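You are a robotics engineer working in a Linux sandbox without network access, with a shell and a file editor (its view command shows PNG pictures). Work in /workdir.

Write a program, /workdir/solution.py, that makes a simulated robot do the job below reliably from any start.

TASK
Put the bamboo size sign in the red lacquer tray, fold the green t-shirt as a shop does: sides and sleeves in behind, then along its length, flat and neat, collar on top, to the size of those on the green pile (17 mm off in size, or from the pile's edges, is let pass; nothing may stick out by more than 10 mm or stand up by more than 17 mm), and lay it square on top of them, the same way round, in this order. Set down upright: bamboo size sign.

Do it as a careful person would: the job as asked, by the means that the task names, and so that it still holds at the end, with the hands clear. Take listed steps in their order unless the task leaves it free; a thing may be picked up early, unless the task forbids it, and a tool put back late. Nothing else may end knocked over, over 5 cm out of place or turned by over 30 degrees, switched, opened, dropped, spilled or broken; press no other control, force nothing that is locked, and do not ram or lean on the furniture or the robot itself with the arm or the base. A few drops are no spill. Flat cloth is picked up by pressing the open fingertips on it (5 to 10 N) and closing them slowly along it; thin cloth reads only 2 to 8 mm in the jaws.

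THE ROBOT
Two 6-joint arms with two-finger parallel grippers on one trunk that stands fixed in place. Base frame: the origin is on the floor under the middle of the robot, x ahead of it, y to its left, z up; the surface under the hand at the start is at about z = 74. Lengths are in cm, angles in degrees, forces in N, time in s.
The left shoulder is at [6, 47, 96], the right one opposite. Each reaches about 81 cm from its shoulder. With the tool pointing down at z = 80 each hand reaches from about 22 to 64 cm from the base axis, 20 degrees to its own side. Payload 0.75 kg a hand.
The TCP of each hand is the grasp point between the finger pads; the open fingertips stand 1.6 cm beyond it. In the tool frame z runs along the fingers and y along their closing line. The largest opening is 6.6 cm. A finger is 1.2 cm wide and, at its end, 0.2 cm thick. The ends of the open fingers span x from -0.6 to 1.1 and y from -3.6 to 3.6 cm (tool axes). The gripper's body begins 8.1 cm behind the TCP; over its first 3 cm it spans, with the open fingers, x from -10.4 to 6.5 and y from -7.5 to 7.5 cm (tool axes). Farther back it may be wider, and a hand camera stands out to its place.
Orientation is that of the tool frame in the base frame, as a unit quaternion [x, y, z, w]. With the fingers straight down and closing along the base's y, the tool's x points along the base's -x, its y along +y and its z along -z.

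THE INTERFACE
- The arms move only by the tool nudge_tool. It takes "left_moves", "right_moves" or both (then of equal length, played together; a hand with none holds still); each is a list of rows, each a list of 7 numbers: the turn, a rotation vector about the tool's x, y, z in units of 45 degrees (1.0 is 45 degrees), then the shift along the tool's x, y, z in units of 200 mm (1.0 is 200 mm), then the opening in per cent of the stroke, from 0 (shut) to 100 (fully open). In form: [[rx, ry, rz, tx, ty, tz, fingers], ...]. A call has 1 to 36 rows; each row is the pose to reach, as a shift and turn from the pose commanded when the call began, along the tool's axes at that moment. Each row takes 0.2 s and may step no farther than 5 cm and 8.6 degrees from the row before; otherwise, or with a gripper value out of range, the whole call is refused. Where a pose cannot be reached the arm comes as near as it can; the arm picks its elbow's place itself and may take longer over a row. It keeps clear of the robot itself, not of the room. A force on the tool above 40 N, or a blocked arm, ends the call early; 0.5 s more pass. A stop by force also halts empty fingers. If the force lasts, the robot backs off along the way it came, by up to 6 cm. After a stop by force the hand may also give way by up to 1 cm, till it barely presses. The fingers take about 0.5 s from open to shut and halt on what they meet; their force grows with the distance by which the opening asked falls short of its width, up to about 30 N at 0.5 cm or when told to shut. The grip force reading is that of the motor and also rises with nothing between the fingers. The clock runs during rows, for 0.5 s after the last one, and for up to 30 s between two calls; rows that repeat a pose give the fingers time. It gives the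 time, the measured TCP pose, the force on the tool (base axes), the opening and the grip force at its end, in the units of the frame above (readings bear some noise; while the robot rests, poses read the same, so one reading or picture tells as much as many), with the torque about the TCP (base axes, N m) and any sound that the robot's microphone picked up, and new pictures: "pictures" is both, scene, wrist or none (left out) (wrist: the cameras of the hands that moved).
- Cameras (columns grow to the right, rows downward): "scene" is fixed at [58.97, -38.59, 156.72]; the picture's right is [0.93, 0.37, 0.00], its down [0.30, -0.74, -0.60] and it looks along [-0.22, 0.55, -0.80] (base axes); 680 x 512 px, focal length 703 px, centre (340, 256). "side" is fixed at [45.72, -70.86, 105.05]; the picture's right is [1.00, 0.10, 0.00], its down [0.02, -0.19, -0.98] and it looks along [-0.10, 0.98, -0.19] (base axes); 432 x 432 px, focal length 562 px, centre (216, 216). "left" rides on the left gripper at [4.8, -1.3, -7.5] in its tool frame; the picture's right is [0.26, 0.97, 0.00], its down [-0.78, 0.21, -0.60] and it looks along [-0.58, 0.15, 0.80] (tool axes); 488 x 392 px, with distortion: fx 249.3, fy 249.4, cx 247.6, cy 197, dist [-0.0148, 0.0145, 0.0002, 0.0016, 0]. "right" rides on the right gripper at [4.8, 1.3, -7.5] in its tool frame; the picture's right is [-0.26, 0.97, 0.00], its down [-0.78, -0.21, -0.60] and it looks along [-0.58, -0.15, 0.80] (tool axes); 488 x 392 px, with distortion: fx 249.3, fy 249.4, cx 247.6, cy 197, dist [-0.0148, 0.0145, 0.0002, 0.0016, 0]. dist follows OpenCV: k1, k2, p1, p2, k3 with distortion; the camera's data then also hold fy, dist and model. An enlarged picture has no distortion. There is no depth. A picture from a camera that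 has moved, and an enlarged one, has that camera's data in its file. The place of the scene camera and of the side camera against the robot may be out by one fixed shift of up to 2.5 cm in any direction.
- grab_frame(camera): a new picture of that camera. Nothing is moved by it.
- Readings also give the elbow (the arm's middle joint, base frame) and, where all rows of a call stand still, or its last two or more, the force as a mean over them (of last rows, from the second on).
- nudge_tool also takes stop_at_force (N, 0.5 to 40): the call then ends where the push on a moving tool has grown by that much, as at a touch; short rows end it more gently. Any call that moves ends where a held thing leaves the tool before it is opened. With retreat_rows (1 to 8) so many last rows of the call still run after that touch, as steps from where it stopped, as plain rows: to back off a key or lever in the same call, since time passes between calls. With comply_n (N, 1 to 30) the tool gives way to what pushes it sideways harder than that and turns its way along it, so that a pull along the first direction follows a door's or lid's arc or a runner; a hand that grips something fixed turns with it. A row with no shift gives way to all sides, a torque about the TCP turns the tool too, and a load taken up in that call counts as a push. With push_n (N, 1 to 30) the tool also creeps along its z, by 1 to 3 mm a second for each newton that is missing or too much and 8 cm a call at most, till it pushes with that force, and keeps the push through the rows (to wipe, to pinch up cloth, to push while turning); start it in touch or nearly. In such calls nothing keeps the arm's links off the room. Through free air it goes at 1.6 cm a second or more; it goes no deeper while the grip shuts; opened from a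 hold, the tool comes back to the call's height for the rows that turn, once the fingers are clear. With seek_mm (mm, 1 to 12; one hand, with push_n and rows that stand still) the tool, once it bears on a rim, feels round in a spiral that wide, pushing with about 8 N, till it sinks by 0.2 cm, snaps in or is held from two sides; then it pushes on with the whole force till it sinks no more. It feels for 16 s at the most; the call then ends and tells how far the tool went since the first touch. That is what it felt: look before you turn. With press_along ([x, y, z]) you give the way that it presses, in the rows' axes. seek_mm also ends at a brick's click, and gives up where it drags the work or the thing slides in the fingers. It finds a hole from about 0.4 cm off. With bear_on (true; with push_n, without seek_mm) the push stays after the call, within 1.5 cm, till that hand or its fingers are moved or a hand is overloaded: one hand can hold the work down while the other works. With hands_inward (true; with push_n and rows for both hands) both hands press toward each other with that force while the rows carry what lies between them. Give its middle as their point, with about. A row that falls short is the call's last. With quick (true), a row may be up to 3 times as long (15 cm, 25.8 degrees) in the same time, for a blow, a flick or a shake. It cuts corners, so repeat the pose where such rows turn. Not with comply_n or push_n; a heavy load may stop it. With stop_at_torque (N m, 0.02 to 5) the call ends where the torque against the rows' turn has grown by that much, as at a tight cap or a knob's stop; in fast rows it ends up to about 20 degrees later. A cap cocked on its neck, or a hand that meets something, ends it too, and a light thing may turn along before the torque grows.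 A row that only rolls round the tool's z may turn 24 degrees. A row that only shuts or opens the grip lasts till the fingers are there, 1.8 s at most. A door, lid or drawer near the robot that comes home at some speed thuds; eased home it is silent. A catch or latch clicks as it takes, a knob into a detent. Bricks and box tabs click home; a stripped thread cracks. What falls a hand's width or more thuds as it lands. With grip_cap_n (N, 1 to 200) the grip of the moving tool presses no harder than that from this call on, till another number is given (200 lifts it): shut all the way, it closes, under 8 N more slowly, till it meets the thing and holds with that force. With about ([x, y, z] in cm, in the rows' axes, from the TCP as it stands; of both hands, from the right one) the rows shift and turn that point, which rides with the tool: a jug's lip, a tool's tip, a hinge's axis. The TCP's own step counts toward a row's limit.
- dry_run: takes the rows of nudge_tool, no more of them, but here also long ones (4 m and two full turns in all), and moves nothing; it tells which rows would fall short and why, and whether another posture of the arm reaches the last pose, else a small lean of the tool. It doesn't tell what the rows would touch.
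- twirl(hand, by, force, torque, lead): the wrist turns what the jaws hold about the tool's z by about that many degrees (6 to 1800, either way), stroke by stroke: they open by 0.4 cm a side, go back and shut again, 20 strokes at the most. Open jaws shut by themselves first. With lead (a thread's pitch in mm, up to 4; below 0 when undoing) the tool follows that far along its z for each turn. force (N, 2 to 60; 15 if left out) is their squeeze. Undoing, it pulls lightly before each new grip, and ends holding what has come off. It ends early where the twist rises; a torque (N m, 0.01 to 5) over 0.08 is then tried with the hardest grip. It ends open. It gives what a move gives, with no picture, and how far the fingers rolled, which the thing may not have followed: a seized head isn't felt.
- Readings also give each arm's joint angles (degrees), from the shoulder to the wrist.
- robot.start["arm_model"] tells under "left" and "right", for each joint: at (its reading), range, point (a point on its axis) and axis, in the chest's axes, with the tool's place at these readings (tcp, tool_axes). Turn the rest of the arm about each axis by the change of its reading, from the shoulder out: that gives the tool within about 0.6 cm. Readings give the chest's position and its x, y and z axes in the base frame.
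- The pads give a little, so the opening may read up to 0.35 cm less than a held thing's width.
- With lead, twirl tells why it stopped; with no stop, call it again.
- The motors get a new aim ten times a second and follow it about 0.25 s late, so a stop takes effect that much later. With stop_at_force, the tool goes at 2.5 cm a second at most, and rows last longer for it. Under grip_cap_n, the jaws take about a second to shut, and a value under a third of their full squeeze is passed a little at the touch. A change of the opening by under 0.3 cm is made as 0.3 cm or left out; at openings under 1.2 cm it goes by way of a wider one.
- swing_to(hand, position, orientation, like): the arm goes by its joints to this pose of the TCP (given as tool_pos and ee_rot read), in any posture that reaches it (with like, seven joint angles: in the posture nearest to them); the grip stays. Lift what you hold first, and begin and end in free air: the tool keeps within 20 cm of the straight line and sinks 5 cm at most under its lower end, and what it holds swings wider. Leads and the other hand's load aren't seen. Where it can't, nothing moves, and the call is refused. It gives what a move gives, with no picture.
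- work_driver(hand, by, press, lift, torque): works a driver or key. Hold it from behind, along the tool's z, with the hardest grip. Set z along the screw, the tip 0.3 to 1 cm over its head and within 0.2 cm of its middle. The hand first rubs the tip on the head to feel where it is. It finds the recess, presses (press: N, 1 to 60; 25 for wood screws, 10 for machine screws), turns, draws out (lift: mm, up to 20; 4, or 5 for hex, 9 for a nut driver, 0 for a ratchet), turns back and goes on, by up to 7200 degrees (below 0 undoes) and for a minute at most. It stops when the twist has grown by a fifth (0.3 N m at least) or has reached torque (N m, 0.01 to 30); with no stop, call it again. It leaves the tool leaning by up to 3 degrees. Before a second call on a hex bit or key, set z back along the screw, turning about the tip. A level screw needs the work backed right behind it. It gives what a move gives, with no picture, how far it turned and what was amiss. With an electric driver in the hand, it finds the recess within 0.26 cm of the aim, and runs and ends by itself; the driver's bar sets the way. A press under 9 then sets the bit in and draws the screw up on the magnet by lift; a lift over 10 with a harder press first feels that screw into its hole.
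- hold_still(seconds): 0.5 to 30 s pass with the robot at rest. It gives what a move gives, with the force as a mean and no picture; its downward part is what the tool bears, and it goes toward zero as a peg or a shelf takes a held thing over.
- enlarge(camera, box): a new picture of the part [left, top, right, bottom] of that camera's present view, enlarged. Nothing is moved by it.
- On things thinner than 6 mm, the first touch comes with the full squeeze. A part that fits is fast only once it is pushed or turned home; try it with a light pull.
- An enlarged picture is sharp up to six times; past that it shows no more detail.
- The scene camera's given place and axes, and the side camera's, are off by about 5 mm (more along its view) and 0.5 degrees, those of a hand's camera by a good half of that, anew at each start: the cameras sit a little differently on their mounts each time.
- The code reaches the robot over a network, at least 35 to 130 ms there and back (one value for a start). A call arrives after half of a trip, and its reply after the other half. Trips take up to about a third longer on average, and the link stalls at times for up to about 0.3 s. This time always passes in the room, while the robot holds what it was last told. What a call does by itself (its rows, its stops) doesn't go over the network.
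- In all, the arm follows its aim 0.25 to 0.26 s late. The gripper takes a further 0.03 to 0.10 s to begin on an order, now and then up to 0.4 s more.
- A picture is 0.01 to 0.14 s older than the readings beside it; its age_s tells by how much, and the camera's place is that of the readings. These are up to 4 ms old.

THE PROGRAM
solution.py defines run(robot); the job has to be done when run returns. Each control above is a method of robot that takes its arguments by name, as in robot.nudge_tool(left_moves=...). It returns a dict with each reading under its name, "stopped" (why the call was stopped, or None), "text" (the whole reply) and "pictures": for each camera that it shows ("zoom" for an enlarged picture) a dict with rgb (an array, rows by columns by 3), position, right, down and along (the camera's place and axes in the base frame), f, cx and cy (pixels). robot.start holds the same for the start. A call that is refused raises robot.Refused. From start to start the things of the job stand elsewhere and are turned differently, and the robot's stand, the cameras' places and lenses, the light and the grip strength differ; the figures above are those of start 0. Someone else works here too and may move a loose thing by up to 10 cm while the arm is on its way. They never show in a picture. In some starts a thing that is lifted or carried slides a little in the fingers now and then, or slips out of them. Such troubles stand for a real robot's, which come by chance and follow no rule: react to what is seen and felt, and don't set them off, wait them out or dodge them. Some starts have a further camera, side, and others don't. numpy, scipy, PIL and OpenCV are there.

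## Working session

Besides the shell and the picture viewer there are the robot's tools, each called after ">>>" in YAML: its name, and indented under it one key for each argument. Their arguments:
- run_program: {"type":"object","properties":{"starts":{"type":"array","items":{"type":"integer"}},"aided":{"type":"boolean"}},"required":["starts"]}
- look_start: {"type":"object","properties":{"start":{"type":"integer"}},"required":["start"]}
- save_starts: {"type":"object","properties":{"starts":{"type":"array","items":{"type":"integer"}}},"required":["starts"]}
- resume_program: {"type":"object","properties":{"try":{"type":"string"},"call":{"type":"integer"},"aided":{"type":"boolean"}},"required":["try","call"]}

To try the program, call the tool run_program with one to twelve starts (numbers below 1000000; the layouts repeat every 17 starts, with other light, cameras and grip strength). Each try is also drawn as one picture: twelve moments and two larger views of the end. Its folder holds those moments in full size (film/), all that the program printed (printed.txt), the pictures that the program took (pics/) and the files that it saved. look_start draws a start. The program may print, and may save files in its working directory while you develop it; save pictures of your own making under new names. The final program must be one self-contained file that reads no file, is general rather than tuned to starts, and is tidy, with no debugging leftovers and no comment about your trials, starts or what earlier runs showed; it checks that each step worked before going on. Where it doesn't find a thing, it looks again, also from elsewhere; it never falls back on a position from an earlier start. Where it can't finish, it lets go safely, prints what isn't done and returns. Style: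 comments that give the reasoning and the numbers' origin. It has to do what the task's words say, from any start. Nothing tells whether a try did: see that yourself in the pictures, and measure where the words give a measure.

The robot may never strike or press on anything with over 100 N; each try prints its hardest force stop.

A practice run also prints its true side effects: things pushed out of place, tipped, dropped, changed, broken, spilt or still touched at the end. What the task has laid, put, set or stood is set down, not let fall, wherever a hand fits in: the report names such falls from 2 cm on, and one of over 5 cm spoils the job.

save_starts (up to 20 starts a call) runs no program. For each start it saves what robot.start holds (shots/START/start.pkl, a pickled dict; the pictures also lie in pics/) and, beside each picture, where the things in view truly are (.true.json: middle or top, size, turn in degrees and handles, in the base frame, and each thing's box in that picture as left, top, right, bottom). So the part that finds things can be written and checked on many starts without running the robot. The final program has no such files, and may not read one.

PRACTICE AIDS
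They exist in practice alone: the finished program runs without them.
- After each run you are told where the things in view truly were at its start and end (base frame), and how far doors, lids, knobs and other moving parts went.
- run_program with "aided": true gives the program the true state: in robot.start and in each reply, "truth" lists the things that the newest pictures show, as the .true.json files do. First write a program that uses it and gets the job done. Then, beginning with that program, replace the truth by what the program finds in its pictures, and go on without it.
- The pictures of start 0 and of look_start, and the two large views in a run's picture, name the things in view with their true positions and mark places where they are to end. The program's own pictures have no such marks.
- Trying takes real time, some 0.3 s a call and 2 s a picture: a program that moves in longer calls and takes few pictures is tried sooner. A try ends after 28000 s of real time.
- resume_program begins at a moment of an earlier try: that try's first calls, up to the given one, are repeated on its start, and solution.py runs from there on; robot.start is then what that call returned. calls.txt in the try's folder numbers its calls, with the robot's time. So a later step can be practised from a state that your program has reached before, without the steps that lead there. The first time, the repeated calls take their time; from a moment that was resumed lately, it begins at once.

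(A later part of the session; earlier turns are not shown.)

View /workdir/v/a.png

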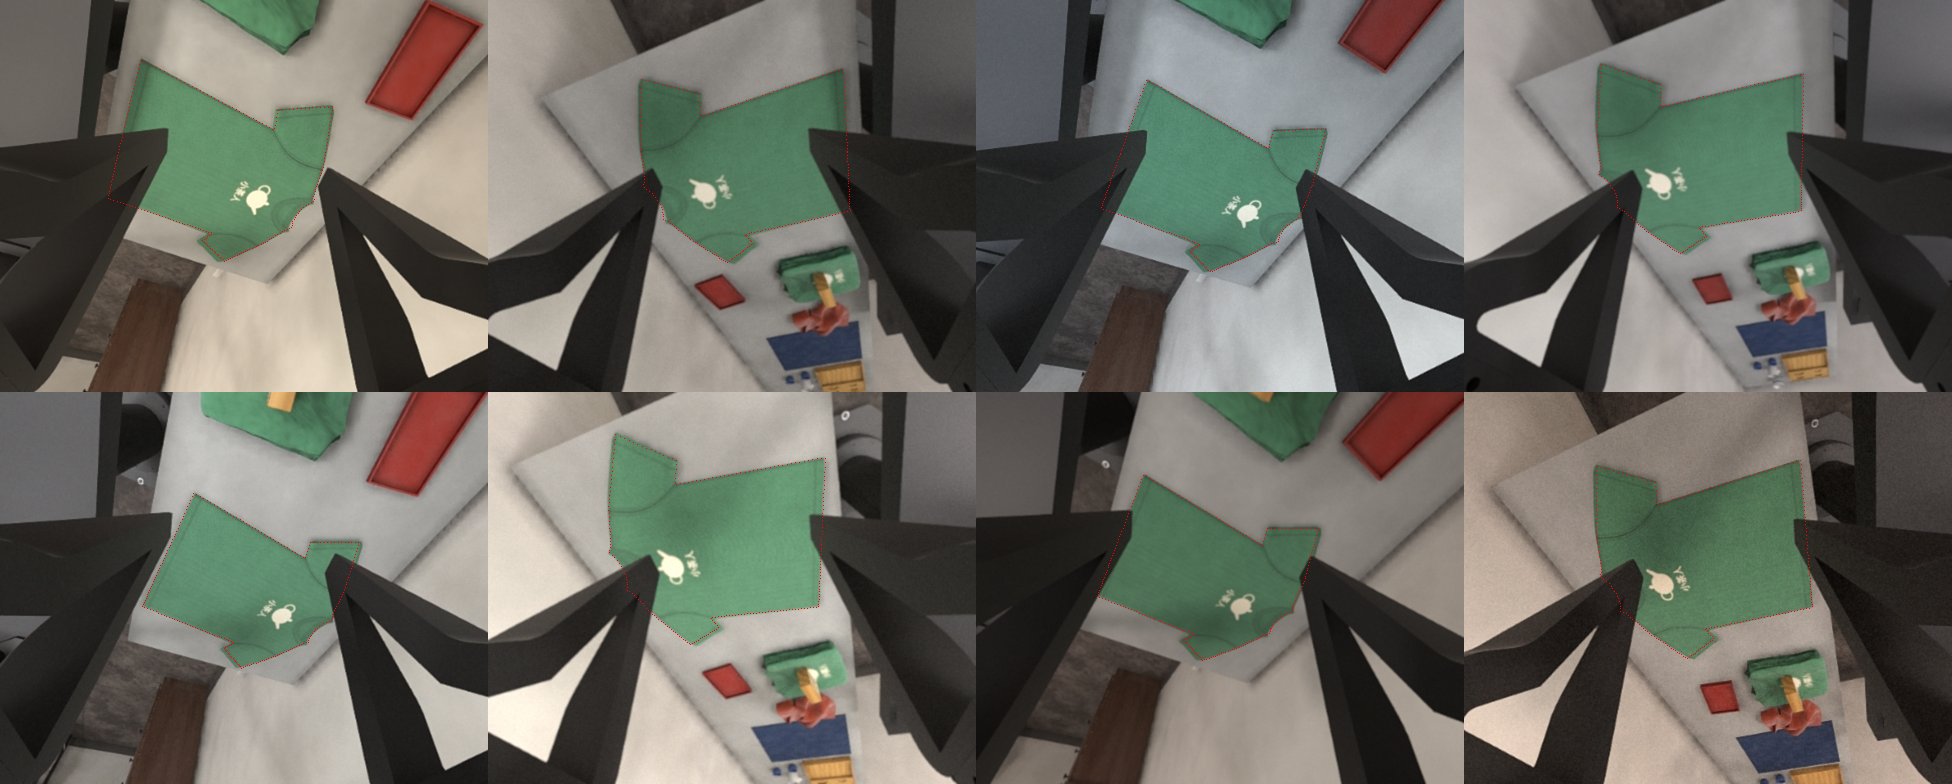

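```bash
cd /workdir && ls && cat lib0.py lib1.py lib2.py
```

```text
e1.py
e2.py
e3.py
e4.py
e5.py
e6.py
kin.py
lib0.py
lib1.py
lib2.py
mock.py
pics
runs
sheet.py
shots
solution.py
start0
t1.py
t2.py
t3.py
t4.py
t5.py
tops.py
v
vis.py
import numpy as np, pickle, os, time
from scipy.spatial.transform import Rotation as Rot, Slerp
_f=open('log.txt','w') if 'runs' in os.getcwd() else None
def log(*a): print(*a,file=_f,flush=True)
HANDS=('left','right')
SH={'left':np.array([6.,47,96]),'right':np.array([6.,-47,96])}
DOWN=np.diag([-1.,1,-1])
def Rz(a): return Rot.from_euler('z',a,degrees=True).as_matrix()
def ori(yaw=0,tilt=0,az=None):
    """fingers lean by tilt toward azimuth az; closing line is at yaw+90"""
    if az is None: az=yaw
    ax=Rz(az)@np.array([0,-1.,0])
    return Rot.from_rotvec(ax*np.radians(tilt)).as_matrix()@Rz(yaw)@DOWN
def azim(h,p): return np.degrees(np.arctan2(p[1]-SH[h][1],p[0]-SH[h][0]))
class Bot:
    def __init__(s,robot):
        s.r=robot; s.last=robot.start; s.log=[('start',robot.start,None)]
        s.cmd={h:s.meas(h) for h in HANDS}
        s.open={h:(100. if s.last[h+'_width']>6 else 0 if s.last[h+'_gripper_force']>8 else s.last[h+'_width']/6.6*100) for h in HANDS}
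        s.t0=time.time()
    def meas(s,h): return np.array(s.last[h+'_tool_pos'],float),Rot.from_quat(s.last[h+'_ee_rot']).as_matrix()
    def save(s):
        pickle.dump(s.log,open('log.pkl','wb'))
    def note(s,tag,rep,hands=()):
        s.log.append((tag,rep,dict(s.cmd)))
        if 'left_tool_pos' in rep or 'right_tool_pos' in rep: s.last={**s.last,**rep}
        o=f"[{len(s.log)-1}] {tag} t={rep.get('time')} stop={rep.get('stopped')}"
        for h in hands:
            p,R=s.meas(h)
            o+=f"\n    {h[0]} p={p.round(2)} d={(p-s.cmd[h][0]).round(2)} dr={np.degrees(Rot.from_matrix(R@s.cmd[h][1].T).as_rotvec()).round(1)} F={s.last[h+'_force']} w={s.last[h+'_width']} g={s.last[h+'_gripper_force']}"
        log(o)
    def pic(s,*cams,tag=''):
        out={}
        for c in cams:
            rep=s.r.grab_frame(camera=c); s.log.append(('pic '+tag,rep,dict(s.cmd))); out.update(rep['pictures']); s.truth=rep.get('truth')
        return out
    def rows(s,paths,tag='',**kw):
        n=len(next(iter(paths.values())))
        for i in range(0,n,36):
            a={}
            for h,P in paths.items():
                p0,R0=s.cmd[h]
                a[h+'_moves']=[[*map(float,Rot.from_matrix(R0.T@R).as_rotvec()/np.radians(45)),*map(float,R0.T@(p-p0)/20),float(np.clip(o,0,100))] for p,R,o in P[i:i+36]]
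            rep=s.r.nudge_tool(**a,**kw)
            for h,P in paths.items():
                p,R,o=P[i:i+36][-1]; s.cmd[h]=(p,R); s.open[h]=o
            s.note(tag,rep,list(paths))
            if rep['stopped']:
                log('   TEXT',[l for l in rep['text'].split('\n') if not l.startswith(('left_','right_','chest','time'))])
                for h in paths: s.cmd[h]=s.meas(h)
            if rep['stopped']: break
            x=[l for l in rep['text'].split('\n') if l and not l.startswith(('left_','right_','chest','time','left joints','right joints','picture'))]
            if x: log('   TEXT',x)
            if 'out of reach' in rep['text']:
                for h in paths: s.swing(h,*s.meas(h))
                break
        return rep
    def swing(s,h,p,R):
        rep=s.r.swing_to(hand=h,position=list(map(float,p)),orientation=list(map(float,Rot.from_matrix(R).as_quat())),like=s.last[h+'_joint angles'])
        s.cmd[h]=(p,R); s.note('swing',rep,[h])
    def go(s,tag='',speed=15,turn=35,hold=0,n=None,left=None,right=None,**kw):
        W={h:(w if isinstance(w,list) else [w]) for h,w in (('left',left),('right',right)) if w is not None}
        cur={h:(*s.cmd[h],s.open[h]) for h in W}; paths={h:[] for h in W}
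        for k in range(len(next(iter(W.values())))):
            nxt={}
            m=1
            for h in W:
                w=tuple(W[h][k])+(None,)*3
                nxt[h]=tuple(c if v is None else (np.array(v,float)) for v,c in zip(w,cur[h]))
                m=max(m,np.linalg.norm(nxt[h][0]-cur[h][0])/(speed*.2),np.degrees(Rot.from_matrix(cur[h][1].T@nxt[h][1]).magnitude())/(turn*.2))
            m=int(np.ceil(max(m,n or 1)))
            for h in W:
                rv=Rot.from_matrix(cur[h][1].T@nxt[h][1]).as_rotvec()
                for t in np.arange(1,m+1)/m:
                    paths[h].append((cur[h][0]+t*(nxt[h][0]-cur[h][0]),cur[h][1]@Rot.from_rotvec(rv*t).as_matrix(),cur[h][2]+t*(nxt[h][2]-cur[h][2])))
            cur=nxt
        for h in W: paths[h]+=[paths[h][-1]]*hold
        return s.rows(paths,tag,**kw)
def run(robot):
    b=Bot(robot)
    try: job(b)
    finally: b.save()
TABLE=74.0
def A(*v): return np.array(v,float)
def unit(v): return v/np.linalg.norm(v)
def dirv(a): return A(np.cos(np.radians(a)),np.sin(np.radians(a)),0)
def ang(v): return np.degrees(np.arctan2(v[1],v[0]))
UP=A(0,0,1)
def slack(h,tip,R):
    w=np.asarray(tip)-21.6*R[:,2]-SH[h]; r=np.hypot(w[0],w[1]); d=np.linalg.norm(w)
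    if w[2]>9: return 60.3-d
    return 30.25+np.sqrt(max(900-(w[2]-4.6)**2,0))-r
def lean(h,tip,yaw,az=None,tmin=0,margin=1.0):
    if az is None: az=azim(h,tip)
    for t in np.arange(tmin,75,1.):
        R=ori(yaw,t,az)
        if slack(h,tip,R)>=margin: return R
    log('UNREACHABLE',h,np.round(tip,1)); return ori(yaw,50,az)
def T(tip,R,o=None): return (np.asarray(tip,float)-1.6*R[:,2],R,o)
def tipof(b,h):
    p,R=b.meas(h); return p+1.6*R[:,2]
def at(p,z): return A(p[0],p[1],z)
def thing(b,name): return [t for t in b.truth if t['name']==name][0]
def shirt(b):
    t=thing(b,'green t-shirt'); log('SHIRT',{k:t[k] for k in ('own_corners','neck','top_z','lies_open')})
    c=np.array(t['own_corners']); hem=(c[0]+c[1])/2; a=unit(at(np.array(t['neck'])-hem,0))
    return at(hem,TABLE),a,np.cross(UP,a),c
def pinch(b,G,o=60,force=8,close=True,z=TABLE):
    b.go('over',speed=22,turn=40,**{h:[T(at(p,z+6),R,o),T(at(p,z+1.2),R,o)] for h,(p,R) in G.items()})
    aim={h:at(p-(tipof(b,h)-p),z-0.7) for h,(p,R) in G.items()}
    for k in range(4):
        b.go('press',speed=5,hold=2,**{h:T(aim[h],G[h][1],o) for h in G})
        F={h:b.last[h+'_mean force'][2] for h in G}
        if min(F.values())>force-1.5: break
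        for h in G: aim[h][2]-=np.clip((force+.5-F[h])/10,0,.7)
    if close:
        b.go('close',n=7,**{h:(None,None,0) for h in G})
        if b.last['stopped']: b.go('close',n=2,**{h:(None,None,0) for h in G})
def follow(b,tag,P,yaw,speed=10,**kw):
    W={}
    for h in P:
        y=yaw[h] if isinstance(yaw[h],list) else [yaw[h]]*len(P[h])
        W[h]=[T(p,lean(h,p,yy)) for p,yy in zip(P[h],y)]
    b.go(tag,speed=speed,**W,**kw)
def release(b,hands=HANDS,o=45,up=7):
    b.go('release',speed=12,n=3,**{h:[(None,None,o),(b.cmd[h][0]+up*UP,None,o)] for h in hands})
def park(b):
    b.go('park',speed=24,turn=42,left=T([38,22,102],ori(-40)),right=T([33,-30,100],ori(30)))
def snap(b,*c):
    b.pic(*(c or ('scene','side'))); return shirt(b)
def startno(): return int(os.getcwd().split('start')[-1].split('_')[0])
LOOK={'left':(A(38,20,113),ori(-80)),'right':(A(39,-31,113),ori(85))}
def about(axis,deg): return Rot.from_rotvec(unit(axis)*np.radians(deg)).as_matrix()
def reach(h,tip,R0,margin=1.0,az=None):
    ax=np.cross(dirv(azim(h,tip) if az is None else az),UP)
    for t in np.arange(0,75,1.):
        R=about(ax,t)@R0
        if slack(h,tip,R)>=margin: return R
    log('UNREACHABLE',h,np.round(tip,1)); return about(ax,45)@R0
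def fast(b,tag,**kw): return b.go(tag,speed=50,turn=110,quick=True,**kw)
def look(b,*cams):
    fast(b,'look',hold=1,**{h:T(*LOOK[h],100) for h in HANDS})
    b.pic(*(cams or ('left','right','side'))); return shirt(b)
def hover(b,G,o,z=1.5):
    fast(b,'to',**{h:T(at(p,TABLE+z+6),R,o) for h,(p,R) in G.items()})
    b.go('hover',speed=15,**{h:T(at(p,TABLE+z)-(at(b.meas(h)[0]-b.cmd[h][0],0))*.5,R,o) for h,(p,R) in G.items()})
def pinch(b,G,o=55,force=6,shift=None,z=1.2):
    hover(b,G,o,z)
    b.go('press',n=5,push_n=force,**{h:(b.cmd[h][0]-.8*UP,) for h in G})
    b.go('close',n=5,push_n=force,**{h:(b.cmd[h][0]+(shift[h] if shift else -.1*UP),None,0) for h in G})
    if b.last['stopped']: b.go('close',n=1,**{h:(None,None,0) for h in G})
def release(b,hands=HANDS,o=50,up=7,away=None):
    b.go('release',speed=14,**{h:[(None,None,o),(b.cmd[h][0]+up*UP+(away[h] if away else 0),None,o)] for h in hands})
def slide(b,P,yaw,C,moves,frac=1.,z=1.2):
    G={h:(P[h],reach(h,at(P[h],73),ori(yaw[h]))) for h in P}
    hover(b,G,0,z)
    W={h:[] for h in P}
    for t,c in [(0,C)]+moves:
        for h in P:
            p=at(c,TABLE+z-1.4)+Rz(t)@at(P[h]-C,0); W[h].append(T(p,reach(h,p-UP,ori(yaw[h]+t*frac))))
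    b.go('touch',n=3,push_n=3,**{h:W[h][0] for h in P})
    b.go('slide',speed=14,turn=42,n=2,push_n=3,**{h:W[h][1:] for h in P})
    b.go('up',speed=20,**{h:(b.cmd[h][0]+7*UP,) for h in P})
def front(b): return b.pile[0]-15.8
def turn1(b):
    O,a,l,c=shirt(b); t0=ang(a); C=O+22.5*a; x=front(b)+27
    th=np.linspace(t0,90,13)
    cy=np.interp(th,[t0,t0+12,45,90],[C[1],min(C[1],-11.5),min(C[1],-11.5),-8]); cx=np.interp(th,[t0,20,55,90],[C[0],x,x,x+1])
    slide(b,{'left':O+32*a+12*l,'right':O+8*a-10*l},{'left':-70,'right':20},C,[(t-t0,A(x,y,0)) for t,x,y in list(zip(th,cx,cy))[1:]])
def path(b,tag,P,R0,speed=12,**kw):
    b.go(tag,speed=speed,turn=42,**{h:[T(p,reach(h,p,R0[h][i] if isinstance(R0[h],list) else R0[h])) for i,p in enumerate(P[h])] for h in P},**kw)
def side(h,p,t=90): 
    y=t-180 if h=='left' else t
    return reach(h,p-UP,ori(y),az=y)
def down_frame(b):
    t=thing(b,'green t-shirt'); c=np.array(t['own_corners']); d=at(np.array(t['neck'])-c[1],0)
    a=Rz(np.degrees(np.arctan2(16.65,43.5)))@unit(d); n=np.cross(UP,a)
    return at(c[1],TABLE)-16.65*n,a,n
```

```bash
cd /workdir && cat e5.py e6.py mock.py kin.py
```

```text
def flip(b,s1):
    O,a,l,c=shirt(b)
    P={'left':O+39*a+s1*l,'right':O+3.5*a+s1*l}
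    pinch(b,{h:(P[h],side(h,P[h],ang(a))) for h in P})
    Y={'left':8.5,'right':-27.8}; x0=front(b)+3; x1=x0+36
    def seg(K,tag,sp):
        b.go(tag,speed=sp,turn=42,**{h:[T(p,side(h,p)) for p in [A(P[h][0] if x is None else x,P[h][1] if z<5 and x is None else Y[h],TABLE+z) for x,z in K]] for h in P})
    seg([(None,4),(None,17),(x0+5,31),(x0,37)],'lift',18); b.pic('side')
    seg([(x0+3,35),(x0+19,17)],'lay',14); b.pic('side')
    seg([(x1-6,5.5),(x1-3,2.5),(x1,1.2)],'lay',12); b.pic('side')
    release(b)
def over(b,mode,tilt,sf=10):
    O,a,n=down_frame(b); t=ang(a)
    P={'left':O+33*a+22.2*n,'right':O+2.5*a+14.7*n}
    R={h:side(h,P[h],t) for h in P}; sh={h:-1.8*n for h in P}; s0={'left':20.4,'right':12.9}
    if mode=='axial':
        P['right']=O+2.5*a+15.8*n; R['right']=ori(t-90); sh['right']=1.8*a; s0['right']=15.3
    pinch(b,{h:(P[h],R[h]) for h in P},shift=sh)
    Q={h:P[h]+sh[h] for h in P}; W={}
    for h in P:
        L=s0[h]-sf
        K=[(.05*L,.3*L+1),(.4*L,.7*L+1),(L+.5,L+1),(1.6*L+1,.7*L+1.5),(2*L+(2 if mode=='shoot' else .5),.25*L+1.8),(2*L,1.6)]
        W[h]=[Q[h]-u*n+z*UP for u,z in K]
    RR={'left':[ori(t-180)]*6,'right':[about(np.cross(UP,-n),tilt*k)@R['right'] for k in (.1,.3,.6,.9,1,1)]}
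    path(b,'over',{h:W[h][:3] for h in P},{h:RR[h][:3] for h in P}); b.pic('side')
    path(b,'over',{h:W[h][3:] for h in P},{h:RR[h][3:] for h in P}); b.pic('side')
    release(b,away={h:-3*n for h in P})
    return O,a,n
def turn2(b,O,a):
    t0=ang(a); C=O+22.5*a; th=np.linspace(t0,180,13); x=max(43.5,front(b)+24)
    slide(b,{'left':O+36*a,'right':O+9*a},{'left':-90,'right':10},C,[(t-t0,C+(A(x,-2,TABLE)-C)*k) for t,k in list(zip(th,np.linspace(0,1,13)))[1:]],z=1.6)
def half(b,o):
    t=thing(b,'green t-shirt'); c=np.array(t['own_corners']); neck=at(t['neck'],TABLE)
    O=at((c[0]+c[1])/2,TABLE); a=unit(neck-O); n=np.cross(UP,-a); t0=ang(-a); O=neck-43.5*a
    P={'left':O+39*a+6.5*n,'right':O+39*a-6.5*n}; R={'left':ori(t0-90,32),'right':ori(t0+90,32)}
    d=o*.033
    pinch(b,{h:(P[h],R[h]) for h in P},o=o,force=8,shift={h:-d*a for h in P},z=1.6)
    L=17.7-d; K=[(.07*L,.22*L),(.4*L,.64*L),(L,.95*L),(1.6*L,.68*L),(1.9*L,.33*L),(2*L-.5,2.5)]
    W={h:[P[h]-(u+d)*a+z*UP for u,z in K] for h in P}
    path(b,'half',{h:W[h][:3] for h in P},R); b.pic('side','scene')
    path(b,'half',{h:W[h][3:] for h in P},R); b.pic('side')
    release(b,away={h:-2*a for h in P})
V={0:(10,'lat',0,55),39:(10,'lat',45,65),44:(9.5,'axial',50,55),29:(9,'shoot',25,65)}
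def job(b):
    b.truth=b.r.start['truth']; b.pile=max((t['centre'] for t in b.truth if t['name']=='folded green t-shirt'),key=lambda c:c[2])
    s1,mode,tilt,o=V[startno()]
    look(b,'left','right','scene'); turn1(b); look(b,'left','right')
    flip(b,s1); look(b)
    O,a,n=over(b,mode,tilt); look(b)
    turn2(b,O,a); look(b)
    half(b,o); look(b,'left','right','side','scene')
def clamp(b,h,E,out,yaw,depth=2.8,o=80,t0=6):
    ax=np.cross(UP,out); R=about(ax,t0)@ori(yaw); w=o*.033
    hover(b,{h:(E+(w-depth)*out,R)},o,2.2); b.pic(h)
    b.go('press',n=6,push_n=4,**{h:(b.cmd[h][0]-1.8*UP,)}); b.pic(h)
    b.go('close',n=6,push_n=4,**{h:(b.cmd[h][0]-w*out,None,0)}); b.pic(h)
    if b.last['stopped']: b.go('close',n=1,**{h:(None,None,0)})
    R=about(ax,55)@ori(yaw); p=E-depth*out+4*UP
    b.go('tilt',turn=42,**{h:[T(p,about(ax,25)@ori(yaw)),T(p,R)]}); b.pic(h,'side')
    return at(p,TABLE)
def job(b):
    b.truth=b.r.start.get('truth')
    for h in HANDS: b.swing(h,*T(*LOOK[h])[:2])
    Y=A(0,1,0); X=A(1,0,0)
    P={'left':clamp(b,'left',A(29,6.2,74),Y,-180),'right':clamp(b,'right',A(29,-10.6,74),-Y,180)}
    L=16.5; K=[(.1*L,.3*L,30),(.4*L,.66*L,65),(L,.97*L,90),(1.6*L,.72*L,125),(1.9*L,.4*L,160),(2*L,3.5,180)]
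    def pose(h,u,z,r):
        sg=1 if h=='left' else -1; p=P[h]+u*X+z*UP; t=np.interp(z,[3,8],[55,75])
        R=ori(-90*sg,t); R=about(R[:,2],-sg*(r-90))@R
        return T(p,reach(h,p,R))
    b.go('half',speed=10,turn=42,**{h:[pose(h,*k) for k in K[:3]] for h in P}); b.pic('side','scene')
    b.go('half',speed=10,turn=42,**{h:[pose(h,*k) for k in K[3:]] for h in P}); b.pic('side','scene')
    release(b,o=35,up=1.5,away={'left':6*Y,'right':-6*Y})
    fast(b,'up',**{h:(b.cmd[h][0]+10*UP,) for h in P})
    look(b,'right','side','scene')
"""kinematic stand-in: catches exceptions, refused rows and unreachable poses before a slow real run"""
import sys,pickle,json,numpy as np,os,glob
from scipy.spatial.transform import Rotation as Rot
class Mock:
    class Refused(Exception): pass
    def __init__(s,start):
        s.start=start; s.t=0; s.truth=start.get('truth'); s.o={'left':100,'right':100}
        s.P={h:(np.array(start[h+'_tool_pos'],float),Rot.from_quat(start[h+'_ee_rot']).as_matrix()) for h in ('left','right')}
    def rep(s):
        r=dict(s.start); r.update(time=round(s.t,1),stopped=None,text='',pictures={},truth=s.truth)
        for h,(p,R) in s.P.items(): r[h+'_tool_pos']=list(p); r[h+'_ee_rot']=list(Rot.from_matrix(R).as_quat()); r[h+'_mean force']=[0,0,9]; r[h+'_width']=max(.5,s.o[h]*.066)
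        return r
    def nudge_tool(s,left_moves=None,right_moves=None,quick=False,**kw):
        k=3 if quick else 1
        for h,M in (('left',left_moves),('right',right_moves)):
            if M is None: continue
            assert 1<=len(M)<=36; p0,R0=s.P[h]
            for m in M:
                m=np.array(m); p=p0+R0@m[3:6]*20; R=R0@Rot.from_rotvec(m[:3]*np.pi/4).as_matrix()
                assert np.linalg.norm(p-s.P[h][0])<=5*k and np.degrees(Rot.from_matrix(R.T@s.P[h][1]).magnitude())<=8.6*k,'row too long'
                s.P[h]=(p,R); s.o[h]=m[6]
            n=len(M)
        s.t+=.2*n+.6; return s.rep()
    def grab_frame(s,camera): r=s.rep(); r['pictures']={camera:s.start['pictures'].get(camera)}; return r
    def enlarge(s,camera,box): return s.grab_frame(camera)
    def hold_still(s,seconds): s.t+=seconds; return s.rep()
    def swing_to(s,hand,position,orientation,like=None): s.P[hand]=(np.array(position),Rot.from_quat(orientation).as_matrix()); s.t+=1; return s.rep()
if __name__=='__main__':
    L=pickle.load(open(f'runs/{sys.argv[1]}/log.pkl','rb')); k=int(sys.argv[2]) if len(sys.argv)>2 else 0
    st={}
    for _,r,_ in L[:k+1]: st={**st,**{a:b for a,b in r.items() if b is not None and not(isinstance(b,(list,dict)) and not len(b))}}
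    src=open('solution.py').read(); g={}
    exec(src,g); g['startno']=lambda:int(sys.argv[1].split('start')[1].split('_')[0]); g['Bot'].save=lambda s:None
    g['log']=lambda *a: print(*a) if 'UNREACH' in str(a[0]) else None
    m=Mock(st); g['run'](m); print('ok, sim time',round(m.t))
from lib0 import *
UPPER,FORE,HAND=30.59,30.0,19.97
def joints(h,p,R):
    w=p-HAND*R[:,2]-SH[h]; r=np.hypot(w[0],w[1]); d=min(np.linalg.norm(w),UPPER+FORE-1e-3)
    up=np.arctan2(w[2],r)+np.arccos((UPPER**2+d*d-FORE**2)/(2*UPPER*d))
    el=np.pi-np.arccos((UPPER**2+FORE**2-d*d)/(2*UPPER*FORE))
    yaw=np.arctan2(w[1],w[0])
    F=Rot.from_euler('ZY',[yaw,np.pi/2-up+el]).as_matrix()
    return np.degrees([yaw,up,el,*Rot.from_matrix(F.T@R).as_euler('ZYZ')])
```

```bash
cd /workdir && cat vis.py t3.py tops.py sheet.py; ls runs; ls runs/007_start39 runs/007_start39/pics
```

```text
import numpy as np, cv2, pickle, json
from PIL import Image
def project(cam,P):
    P=np.asarray(P,float); d=P-np.asarray(cam['position'])
    z=d@np.asarray(cam['along']); z=np.where(z<1e-3,1e-3,z)
    x=d@np.asarray(cam['right'])/z; y=d@np.asarray(cam['down'])/z
    if 'dist' in cam and cam['dist'] is not None:
        k1,k2,p1,p2,k3=cam['dist']; r2=np.minimum(x*x+y*y,4)
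        s=1+k1*r2+k2*r2*r2+k3*r2**3
        x,y=x*s+2*p1*x*y+p2*(r2+2*x*x),y*s+p1*(r2+2*y*y)+2*p2*x*y
    return np.stack([cam['f']*x+cam['cx'],cam.get('fy',cam['f'])*y+cam['cy']],-1)
def top(cam,z=74.3,x0=10,x1=80,y0=-50,y1=50,s=10,grid=True):
    X,Y=np.meshgrid(np.arange(x1,x0,-1/s),np.arange(y1,y0,-1/s),indexing='ij')
    uv=(project(cam,np.stack([X,Y,np.full_like(X,z)],-1))-0.5).astype(np.float32)
    im=cv2.remap(cam['rgb'],uv[...,0],uv[...,1],cv2.INTER_LINEAR)
    if grid:
        o=im.copy()
        for x in range(int(np.ceil(x0/5))*5,int(x1),5):
            r=int((x1-x)*s); cv2.line(o,(0,r),(im.shape[1],r),(255,255,0),1)
        for y in range(int(np.ceil(y0/5))*5,int(y1),5):
            c=int((y1-y)*s); cv2.line(o,(c,0),(c,im.shape[0]),(255,255,0),1)
        im=cv2.addWeighted(im,.8,o,.2,0)
        for x in range(int(np.ceil(x0/10))*10,int(x1),10): cv2.putText(im,str(x),(0,int((x1-x)*s)),0,.4,(255,255,0))
        for y in range(int(np.ceil(y0/10))*10,int(y1),10): cv2.putText(im,str(y),(int((y1-y)*s),10),0,.4,(255,255,0))
    return im
def ray(cam,u,v):
    x=(u-cam['cx'])/cam['f']; y=(v-cam['cy'])/cam.get('fy',cam['f'])
    return np.asarray(cam['along'])+x*np.asarray(cam['right'])+y*np.asarray(cam['down'])
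def hit(cam,u,v,z,ax=2):
    d=ray(cam,u,v); p=np.asarray(cam['position']); return p+d*(z-p[ax])/d[ax]
def start(i): return pickle.load(open(f'shots/{i}/start.pkl','rb'))
def greenness(rgb):
    b=cv2.GaussianBlur(rgb.astype(np.float32),(0,0),.8)
    return (b[...,1]-(b[...,0]+b[...,2])/2)/(b[...,1]+10)
def pics(run):
    import glob
    L=pickle.load(open(glob.glob(f'runs/{run}*')[0]+'/log.pkl' if not __import__('os').path.isdir(f'runs/{run}') else f'runs/{run}/log.pkl','rb')); out=[]; last={}
    for k,(tag,rep,cmd) in enumerate(L):
        last={**last,**rep}
        for c,cam in (rep.get('pictures') or {}).items(): out.append((k,c,cam,rep.get('truth'),last))
    return out
from vis import *
import glob,os
from scipy.optimize import least_squares
from scipy.spatial import cKDTree
from scipy.spatial.transform import Rotation as Rot
HALF=[(0,0),(0,16.7),(27.2,16.25),(25.8,20.1),(34.9,25.4),(41.4,13.9),(44.3,6.4),(45.4,5.1),(44.3,2.7),(44.0,0)]
OUT=np.array(HALF+[(a,-l) for a,l in HALF[-2::-1]])
def dense(P,d=.05): return np.vstack([np.linspace(p,q,int(np.linalg.norm(q-p)/d)+1,endpoint=False) for p,q in zip(P,P[1:])])
D=dense(OUT)
def edgepts(cam):
    rgb=cam['rgb']; b=cv2.GaussianBlur(rgb.astype(np.float32),(0,0),.8)
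    g=greenness(rgb); m=g>.13
    grey=np.median(b[(~m)&(b[...,1]>90)],0); b=b*grey.mean()/grey
    e=b[...,1]-(b[...,0]+b[...,2])/2
    e=cv2.resize(e,None,fx=3,fy=3,interpolation=cv2.INTER_CUBIC); th=np.median((b[...,1]-(b[...,0]+b[...,2])/2)[m])*.45
    dark=cv2.dilate(cv2.morphologyEx(((b.max(2)<65)&(~m)).astype(np.uint8),cv2.MORPH_OPEN,np.ones((5,5))),np.ones((9,9)))
    dark[:3]=dark[-3:]=1; dark[:,:3]=dark[:,-3:]=1
    cs=[c for c in cv2.findContours((e>th).astype(np.uint8),cv2.RETR_EXTERNAL,cv2.CHAIN_APPROX_NONE)[0] if len(c)>100]
    if not cs: return np.zeros((0,2))
    p=(np.vstack(cs)[::6,0]+.5)/3
    return p[dark[p[:,1].astype(int),p[:,0].astype(int)]==0]
def moved(cam,x):
    R=Rot.from_rotvec(np.radians(x[:3])).as_matrix(); c=dict(cam)
    for k in ('right','down','along'): c[k]=R@np.array(cam[k])
    c['position']=np.array(cam['position'])+x[3:6]; return c
def fit(cam,tr):
    t=[t for t in tr if t['name']=='green t-shirt'][0]; c=np.array(t['own_corners'])
    O=(c[0]+c[1])/2; a=np.array(t['neck'])-O; a[2]=0; a/=np.linalg.norm(a); l=np.cross([0,0,1],a)
    W=O+D[:,:1]*a+D[:,1:]*l; W[:,2]=74.25
    p=edgepts(cam); p=np.array([q for q in p if hit(cam,*q,74.3)[1]<19])
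    if len(p)<150: return None
    def res(x,w): return np.r_[cKDTree(project(moved(cam,x),W)).query(p)[0],x[3:]*w]
    x=np.zeros(6)
    for sc,w in ((15,30),(4,10),(1,1)): x=least_squares(res,x,loss='cauchy',f_scale=sc,args=(w,),diff_step=None,x_scale=1,max_nfev=60).x
    return x,np.median(res(x,0)[:-3]),len(p)
if __name__=='__main__':
  for i in (0,5,29,39,44,56):
    for k,c,cam,tr,last in pics(f'006_start{i}'):
        if k>4 or c=='side' or (k==0 and c=='scene'): continue
        r=fit(cam,tr)
        if r is None: continue
        x=r[0]; s=f'{i} {k} {c:6} rot {x[:3].round(1)} pos {x[3:].round(2)} res {r[1]:.2f} n {r[2]}'
        if c in('left','right'):
            R=Rot.from_quat(last[c+'_ee_rot']).as_matrix(); tip=np.array(last[c+'_tool_pos'])+1.6*R[:,2]
            dt=x[3:]+np.cross(np.radians(x[:3]),tip-cam['position'])
            s+=f' | tool-frame rot {(R.T@x[:3]).round(1)} tip err {dt.round(2)}'
        print(s)
import sys
from t3 import *
def tops(runs,hands=('right',),s=7,skip=0,box=(14,74,-40,22),out='v/a.jpg'):
    rows=[]
    for r in runs:
        P=pics(r)
        for h in hands:
            Q=[p for p in P if p[1]==h and p[0]>0]
            x=fit(Q[0][2],Q[0][3])[0]; row=[]
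            for k,c,cam,tr,_ in Q[skip:]:
                im=top(moved(cam,x),74.6,*box,s=s); cv2.putText(im,f'{r[-7:]} {k}',(20,25),0,.5,(255,255,255)); row.append(im)
            rows.append(np.hstack(row))
    w=max(r.shape[1] for r in rows)
    Image.fromarray(np.vstack([np.pad(r,((0,0),(0,w-r.shape[1]),(0,0))) for r in rows])).save(out,quality=88)
if __name__=='__main__': tops(sys.argv[2:],skip=int(sys.argv[1]),s=6.4)
import sys,glob,os
from PIL import Image,ImageDraw
def sheet(files,out,cols=4,w=450):
    ims=[Image.open(f).convert('RGB') for f in files]
    h=int(w*max(i.height/i.width for i in ims)); h=min(h,w)
    W=Image.new('RGB',(w*cols,h*((len(ims)+cols-1)//cols)))
    for k,(f,i) in enumerate(zip(files,ims)):
        s=min(w/i.width,h/i.height); i=i.resize((int(i.width*s),int(i.height*s)),Image.LANCZOS)
        ImageDraw.Draw(i).text((3,3),os.path.basename(f)[:-4],fill=(255,255,0))
        W.paste(i,((k%cols)*w,(k//cols)*h))
    W.save(out,quality=88)
if __name__=='__main__':
    d=glob.glob('runs/'+sys.argv[1]+'*')[0]; cols=int(sys.argv[2]); w=int(sys.argv[3])
    fs=[]
    for p in sys.argv[4:]: fs+=sorted(glob.glob(f'{d}/pics/*{p}*.png'))
    sheet(fs,'v/a.jpg',cols,w)
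002_start0
003_start0
003_start6
003_start7
004_start0
004_start12
006_start0
006_start29
006_start39
006_start44
006_start5
006_start56
007_start0
007_start29
007_start39
007_start44
008_start39
runs/007_start39:
calls.txt
film
film.png
log.pkl
log.txt
pics
printed.txt
solution.py

runs/007_start39/pics:
000_left.json
000_left.png
000_right.json
000_right.png
000_scene.json
000_scene.png
000_side.json
000_side.png
002_left.json
002_left.png
003_right.json
003_right.png
004_scene.json
004_scene.png
012_left.json
012_left.png
013_right.json
013_right.png
021_side.json
021_side.png
023_side.json
023_side.png
026_side.json
026_side.png
029_left.json
029_left.png
030_right.json
030_right.png
031_side.json
031_side.png
039_side.json
039_side.png
041_side.json
041_side.png
045_left.json
045_left.png
046_right.json
046_right.png
047_side.json
047_side.png
056_left.json
056_left.png
057_right.json
057_right.png
058_side.json
058_side.png
066_side.json
066_side.png
067_scene.json
067_scene.png
069_side.json
069_side.png
073_left.json
073_left.png
074_right.json
074_right.png
075_side.json
075_side.png
076_scene.json
076_scene.png
```

View /workdir/start0/pics/000_scene.png

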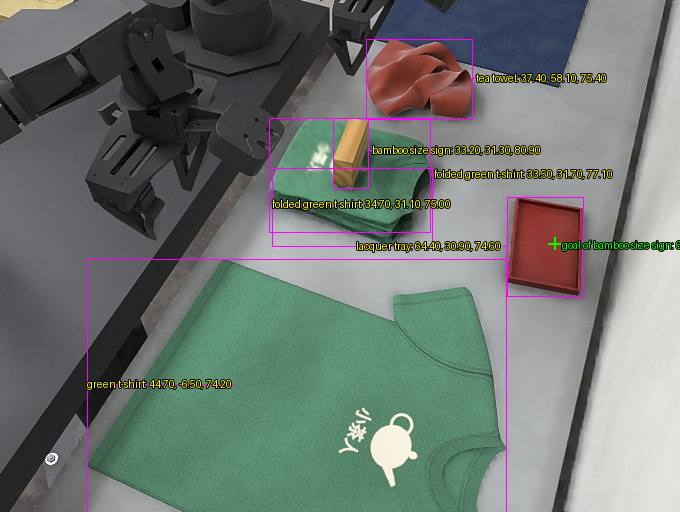

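```bash
cd /workdir && python3 tops.py 0 007_start0 007_start39 007_start44 007_start29 && cat runs/007_start39/printed.txt | head -50; python3 -c "
import json;print(json.dumps(json.load(open('shots/0/pics/000_scene.true.json')),indent=0)[:3500].replace('\n',' '))"
```

```text
{ "time_s": 0.0, "things": [ { "name": "bamboo size sign", "centre": [ 33.2, 31.3, 80.9 ], "size": [ 9.0, 3.0, 5.5 ], "yaw": -83.0, "tilt": 0, "foot_top_z": [ 78.1, 83.7 ], "box": [ 333, 118, 368, 188 ] }, { "name": "red lacquer tray", "top": [ 64.4, 30.9, 74.5 ], "size": [ 14.4, 8.8 ], "yaw": -81.0 }, { "name": "green t-shirt", "centre": [ 44.7, -6.5, 74.2 ], "corners": [ [ 56.7, 18.5, 74.3 ], [ 21.9, 10.6, 74.2 ], [ 21.2, -22.7, 74.2 ], [ 55.7, -32.0, 74.3 ] ], "top_z": 74.9, "own_corners": [ [ 21.9, 10.6, 74.2 ], [ 21.2, -22.7, 74.2 ], [ 55.7, -32.0, 74.3 ], [ 56.7, 18.5, 74.3 ] ], "lies_open": 1.0, "neck": [ 65.0, -6.9, 74.2 ], "box": [ 87, 259, 506, 512 ] }, { "name": "folded green t-shirt", "centre": [ 33.5, 31.7, 77.1 ], "size": [ 18.9, 22.9, 2.1 ], "yaw": -87.0, "tilt": 0, "foot_top_z": [ 76.1, 78.2 ], "box": [ 269, 118, 430, 232 ] }, { "name": "folded green t-shirt", "centre": [ 34.7, 31.1, 75.0 ], "size": [ 18.9, 22.9, 2.1 ], "yaw": -90.0, "tilt": 0, "foot_top_z": [ 73.8, 76.2 ], "box": [ 272, 168, 432, 246 ] }, { "name": "tea towel", "centre": [ 37.4, 58.1, 75.4 ], "corners": [ [ 39.9, 66.6, 74.9 ], [ 26.9, 67.8, 74.7 ], [ 33.8, 47.5, 74.9 ], [ 45.7, 52.7, 75.5 ] ], "top_z": 78.1, "own_corners": [ [ 40.0, 56.5, 74.1 ], [ 45.5, 52.7, 74.1 ], [ 32.6, 50.9, 74.1 ], [ 26.9, 67.8, 74.7 ] ], "lies_open": 0.37, "box": [ 366, 39, 472, 119 ] }, { "name": "lacquer tray", "centre": [ 64.4, 30.9, 74.6 ], "size": [ 15.6, 10.0, 1.3 ], "yaw": -81.0, "tilt": 0, "foot_top_z": [ 74.0, 75.3 ], "box": [ 507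, 197, 583, 296 ] } ] }
```

View /workdir/v/a.jpg

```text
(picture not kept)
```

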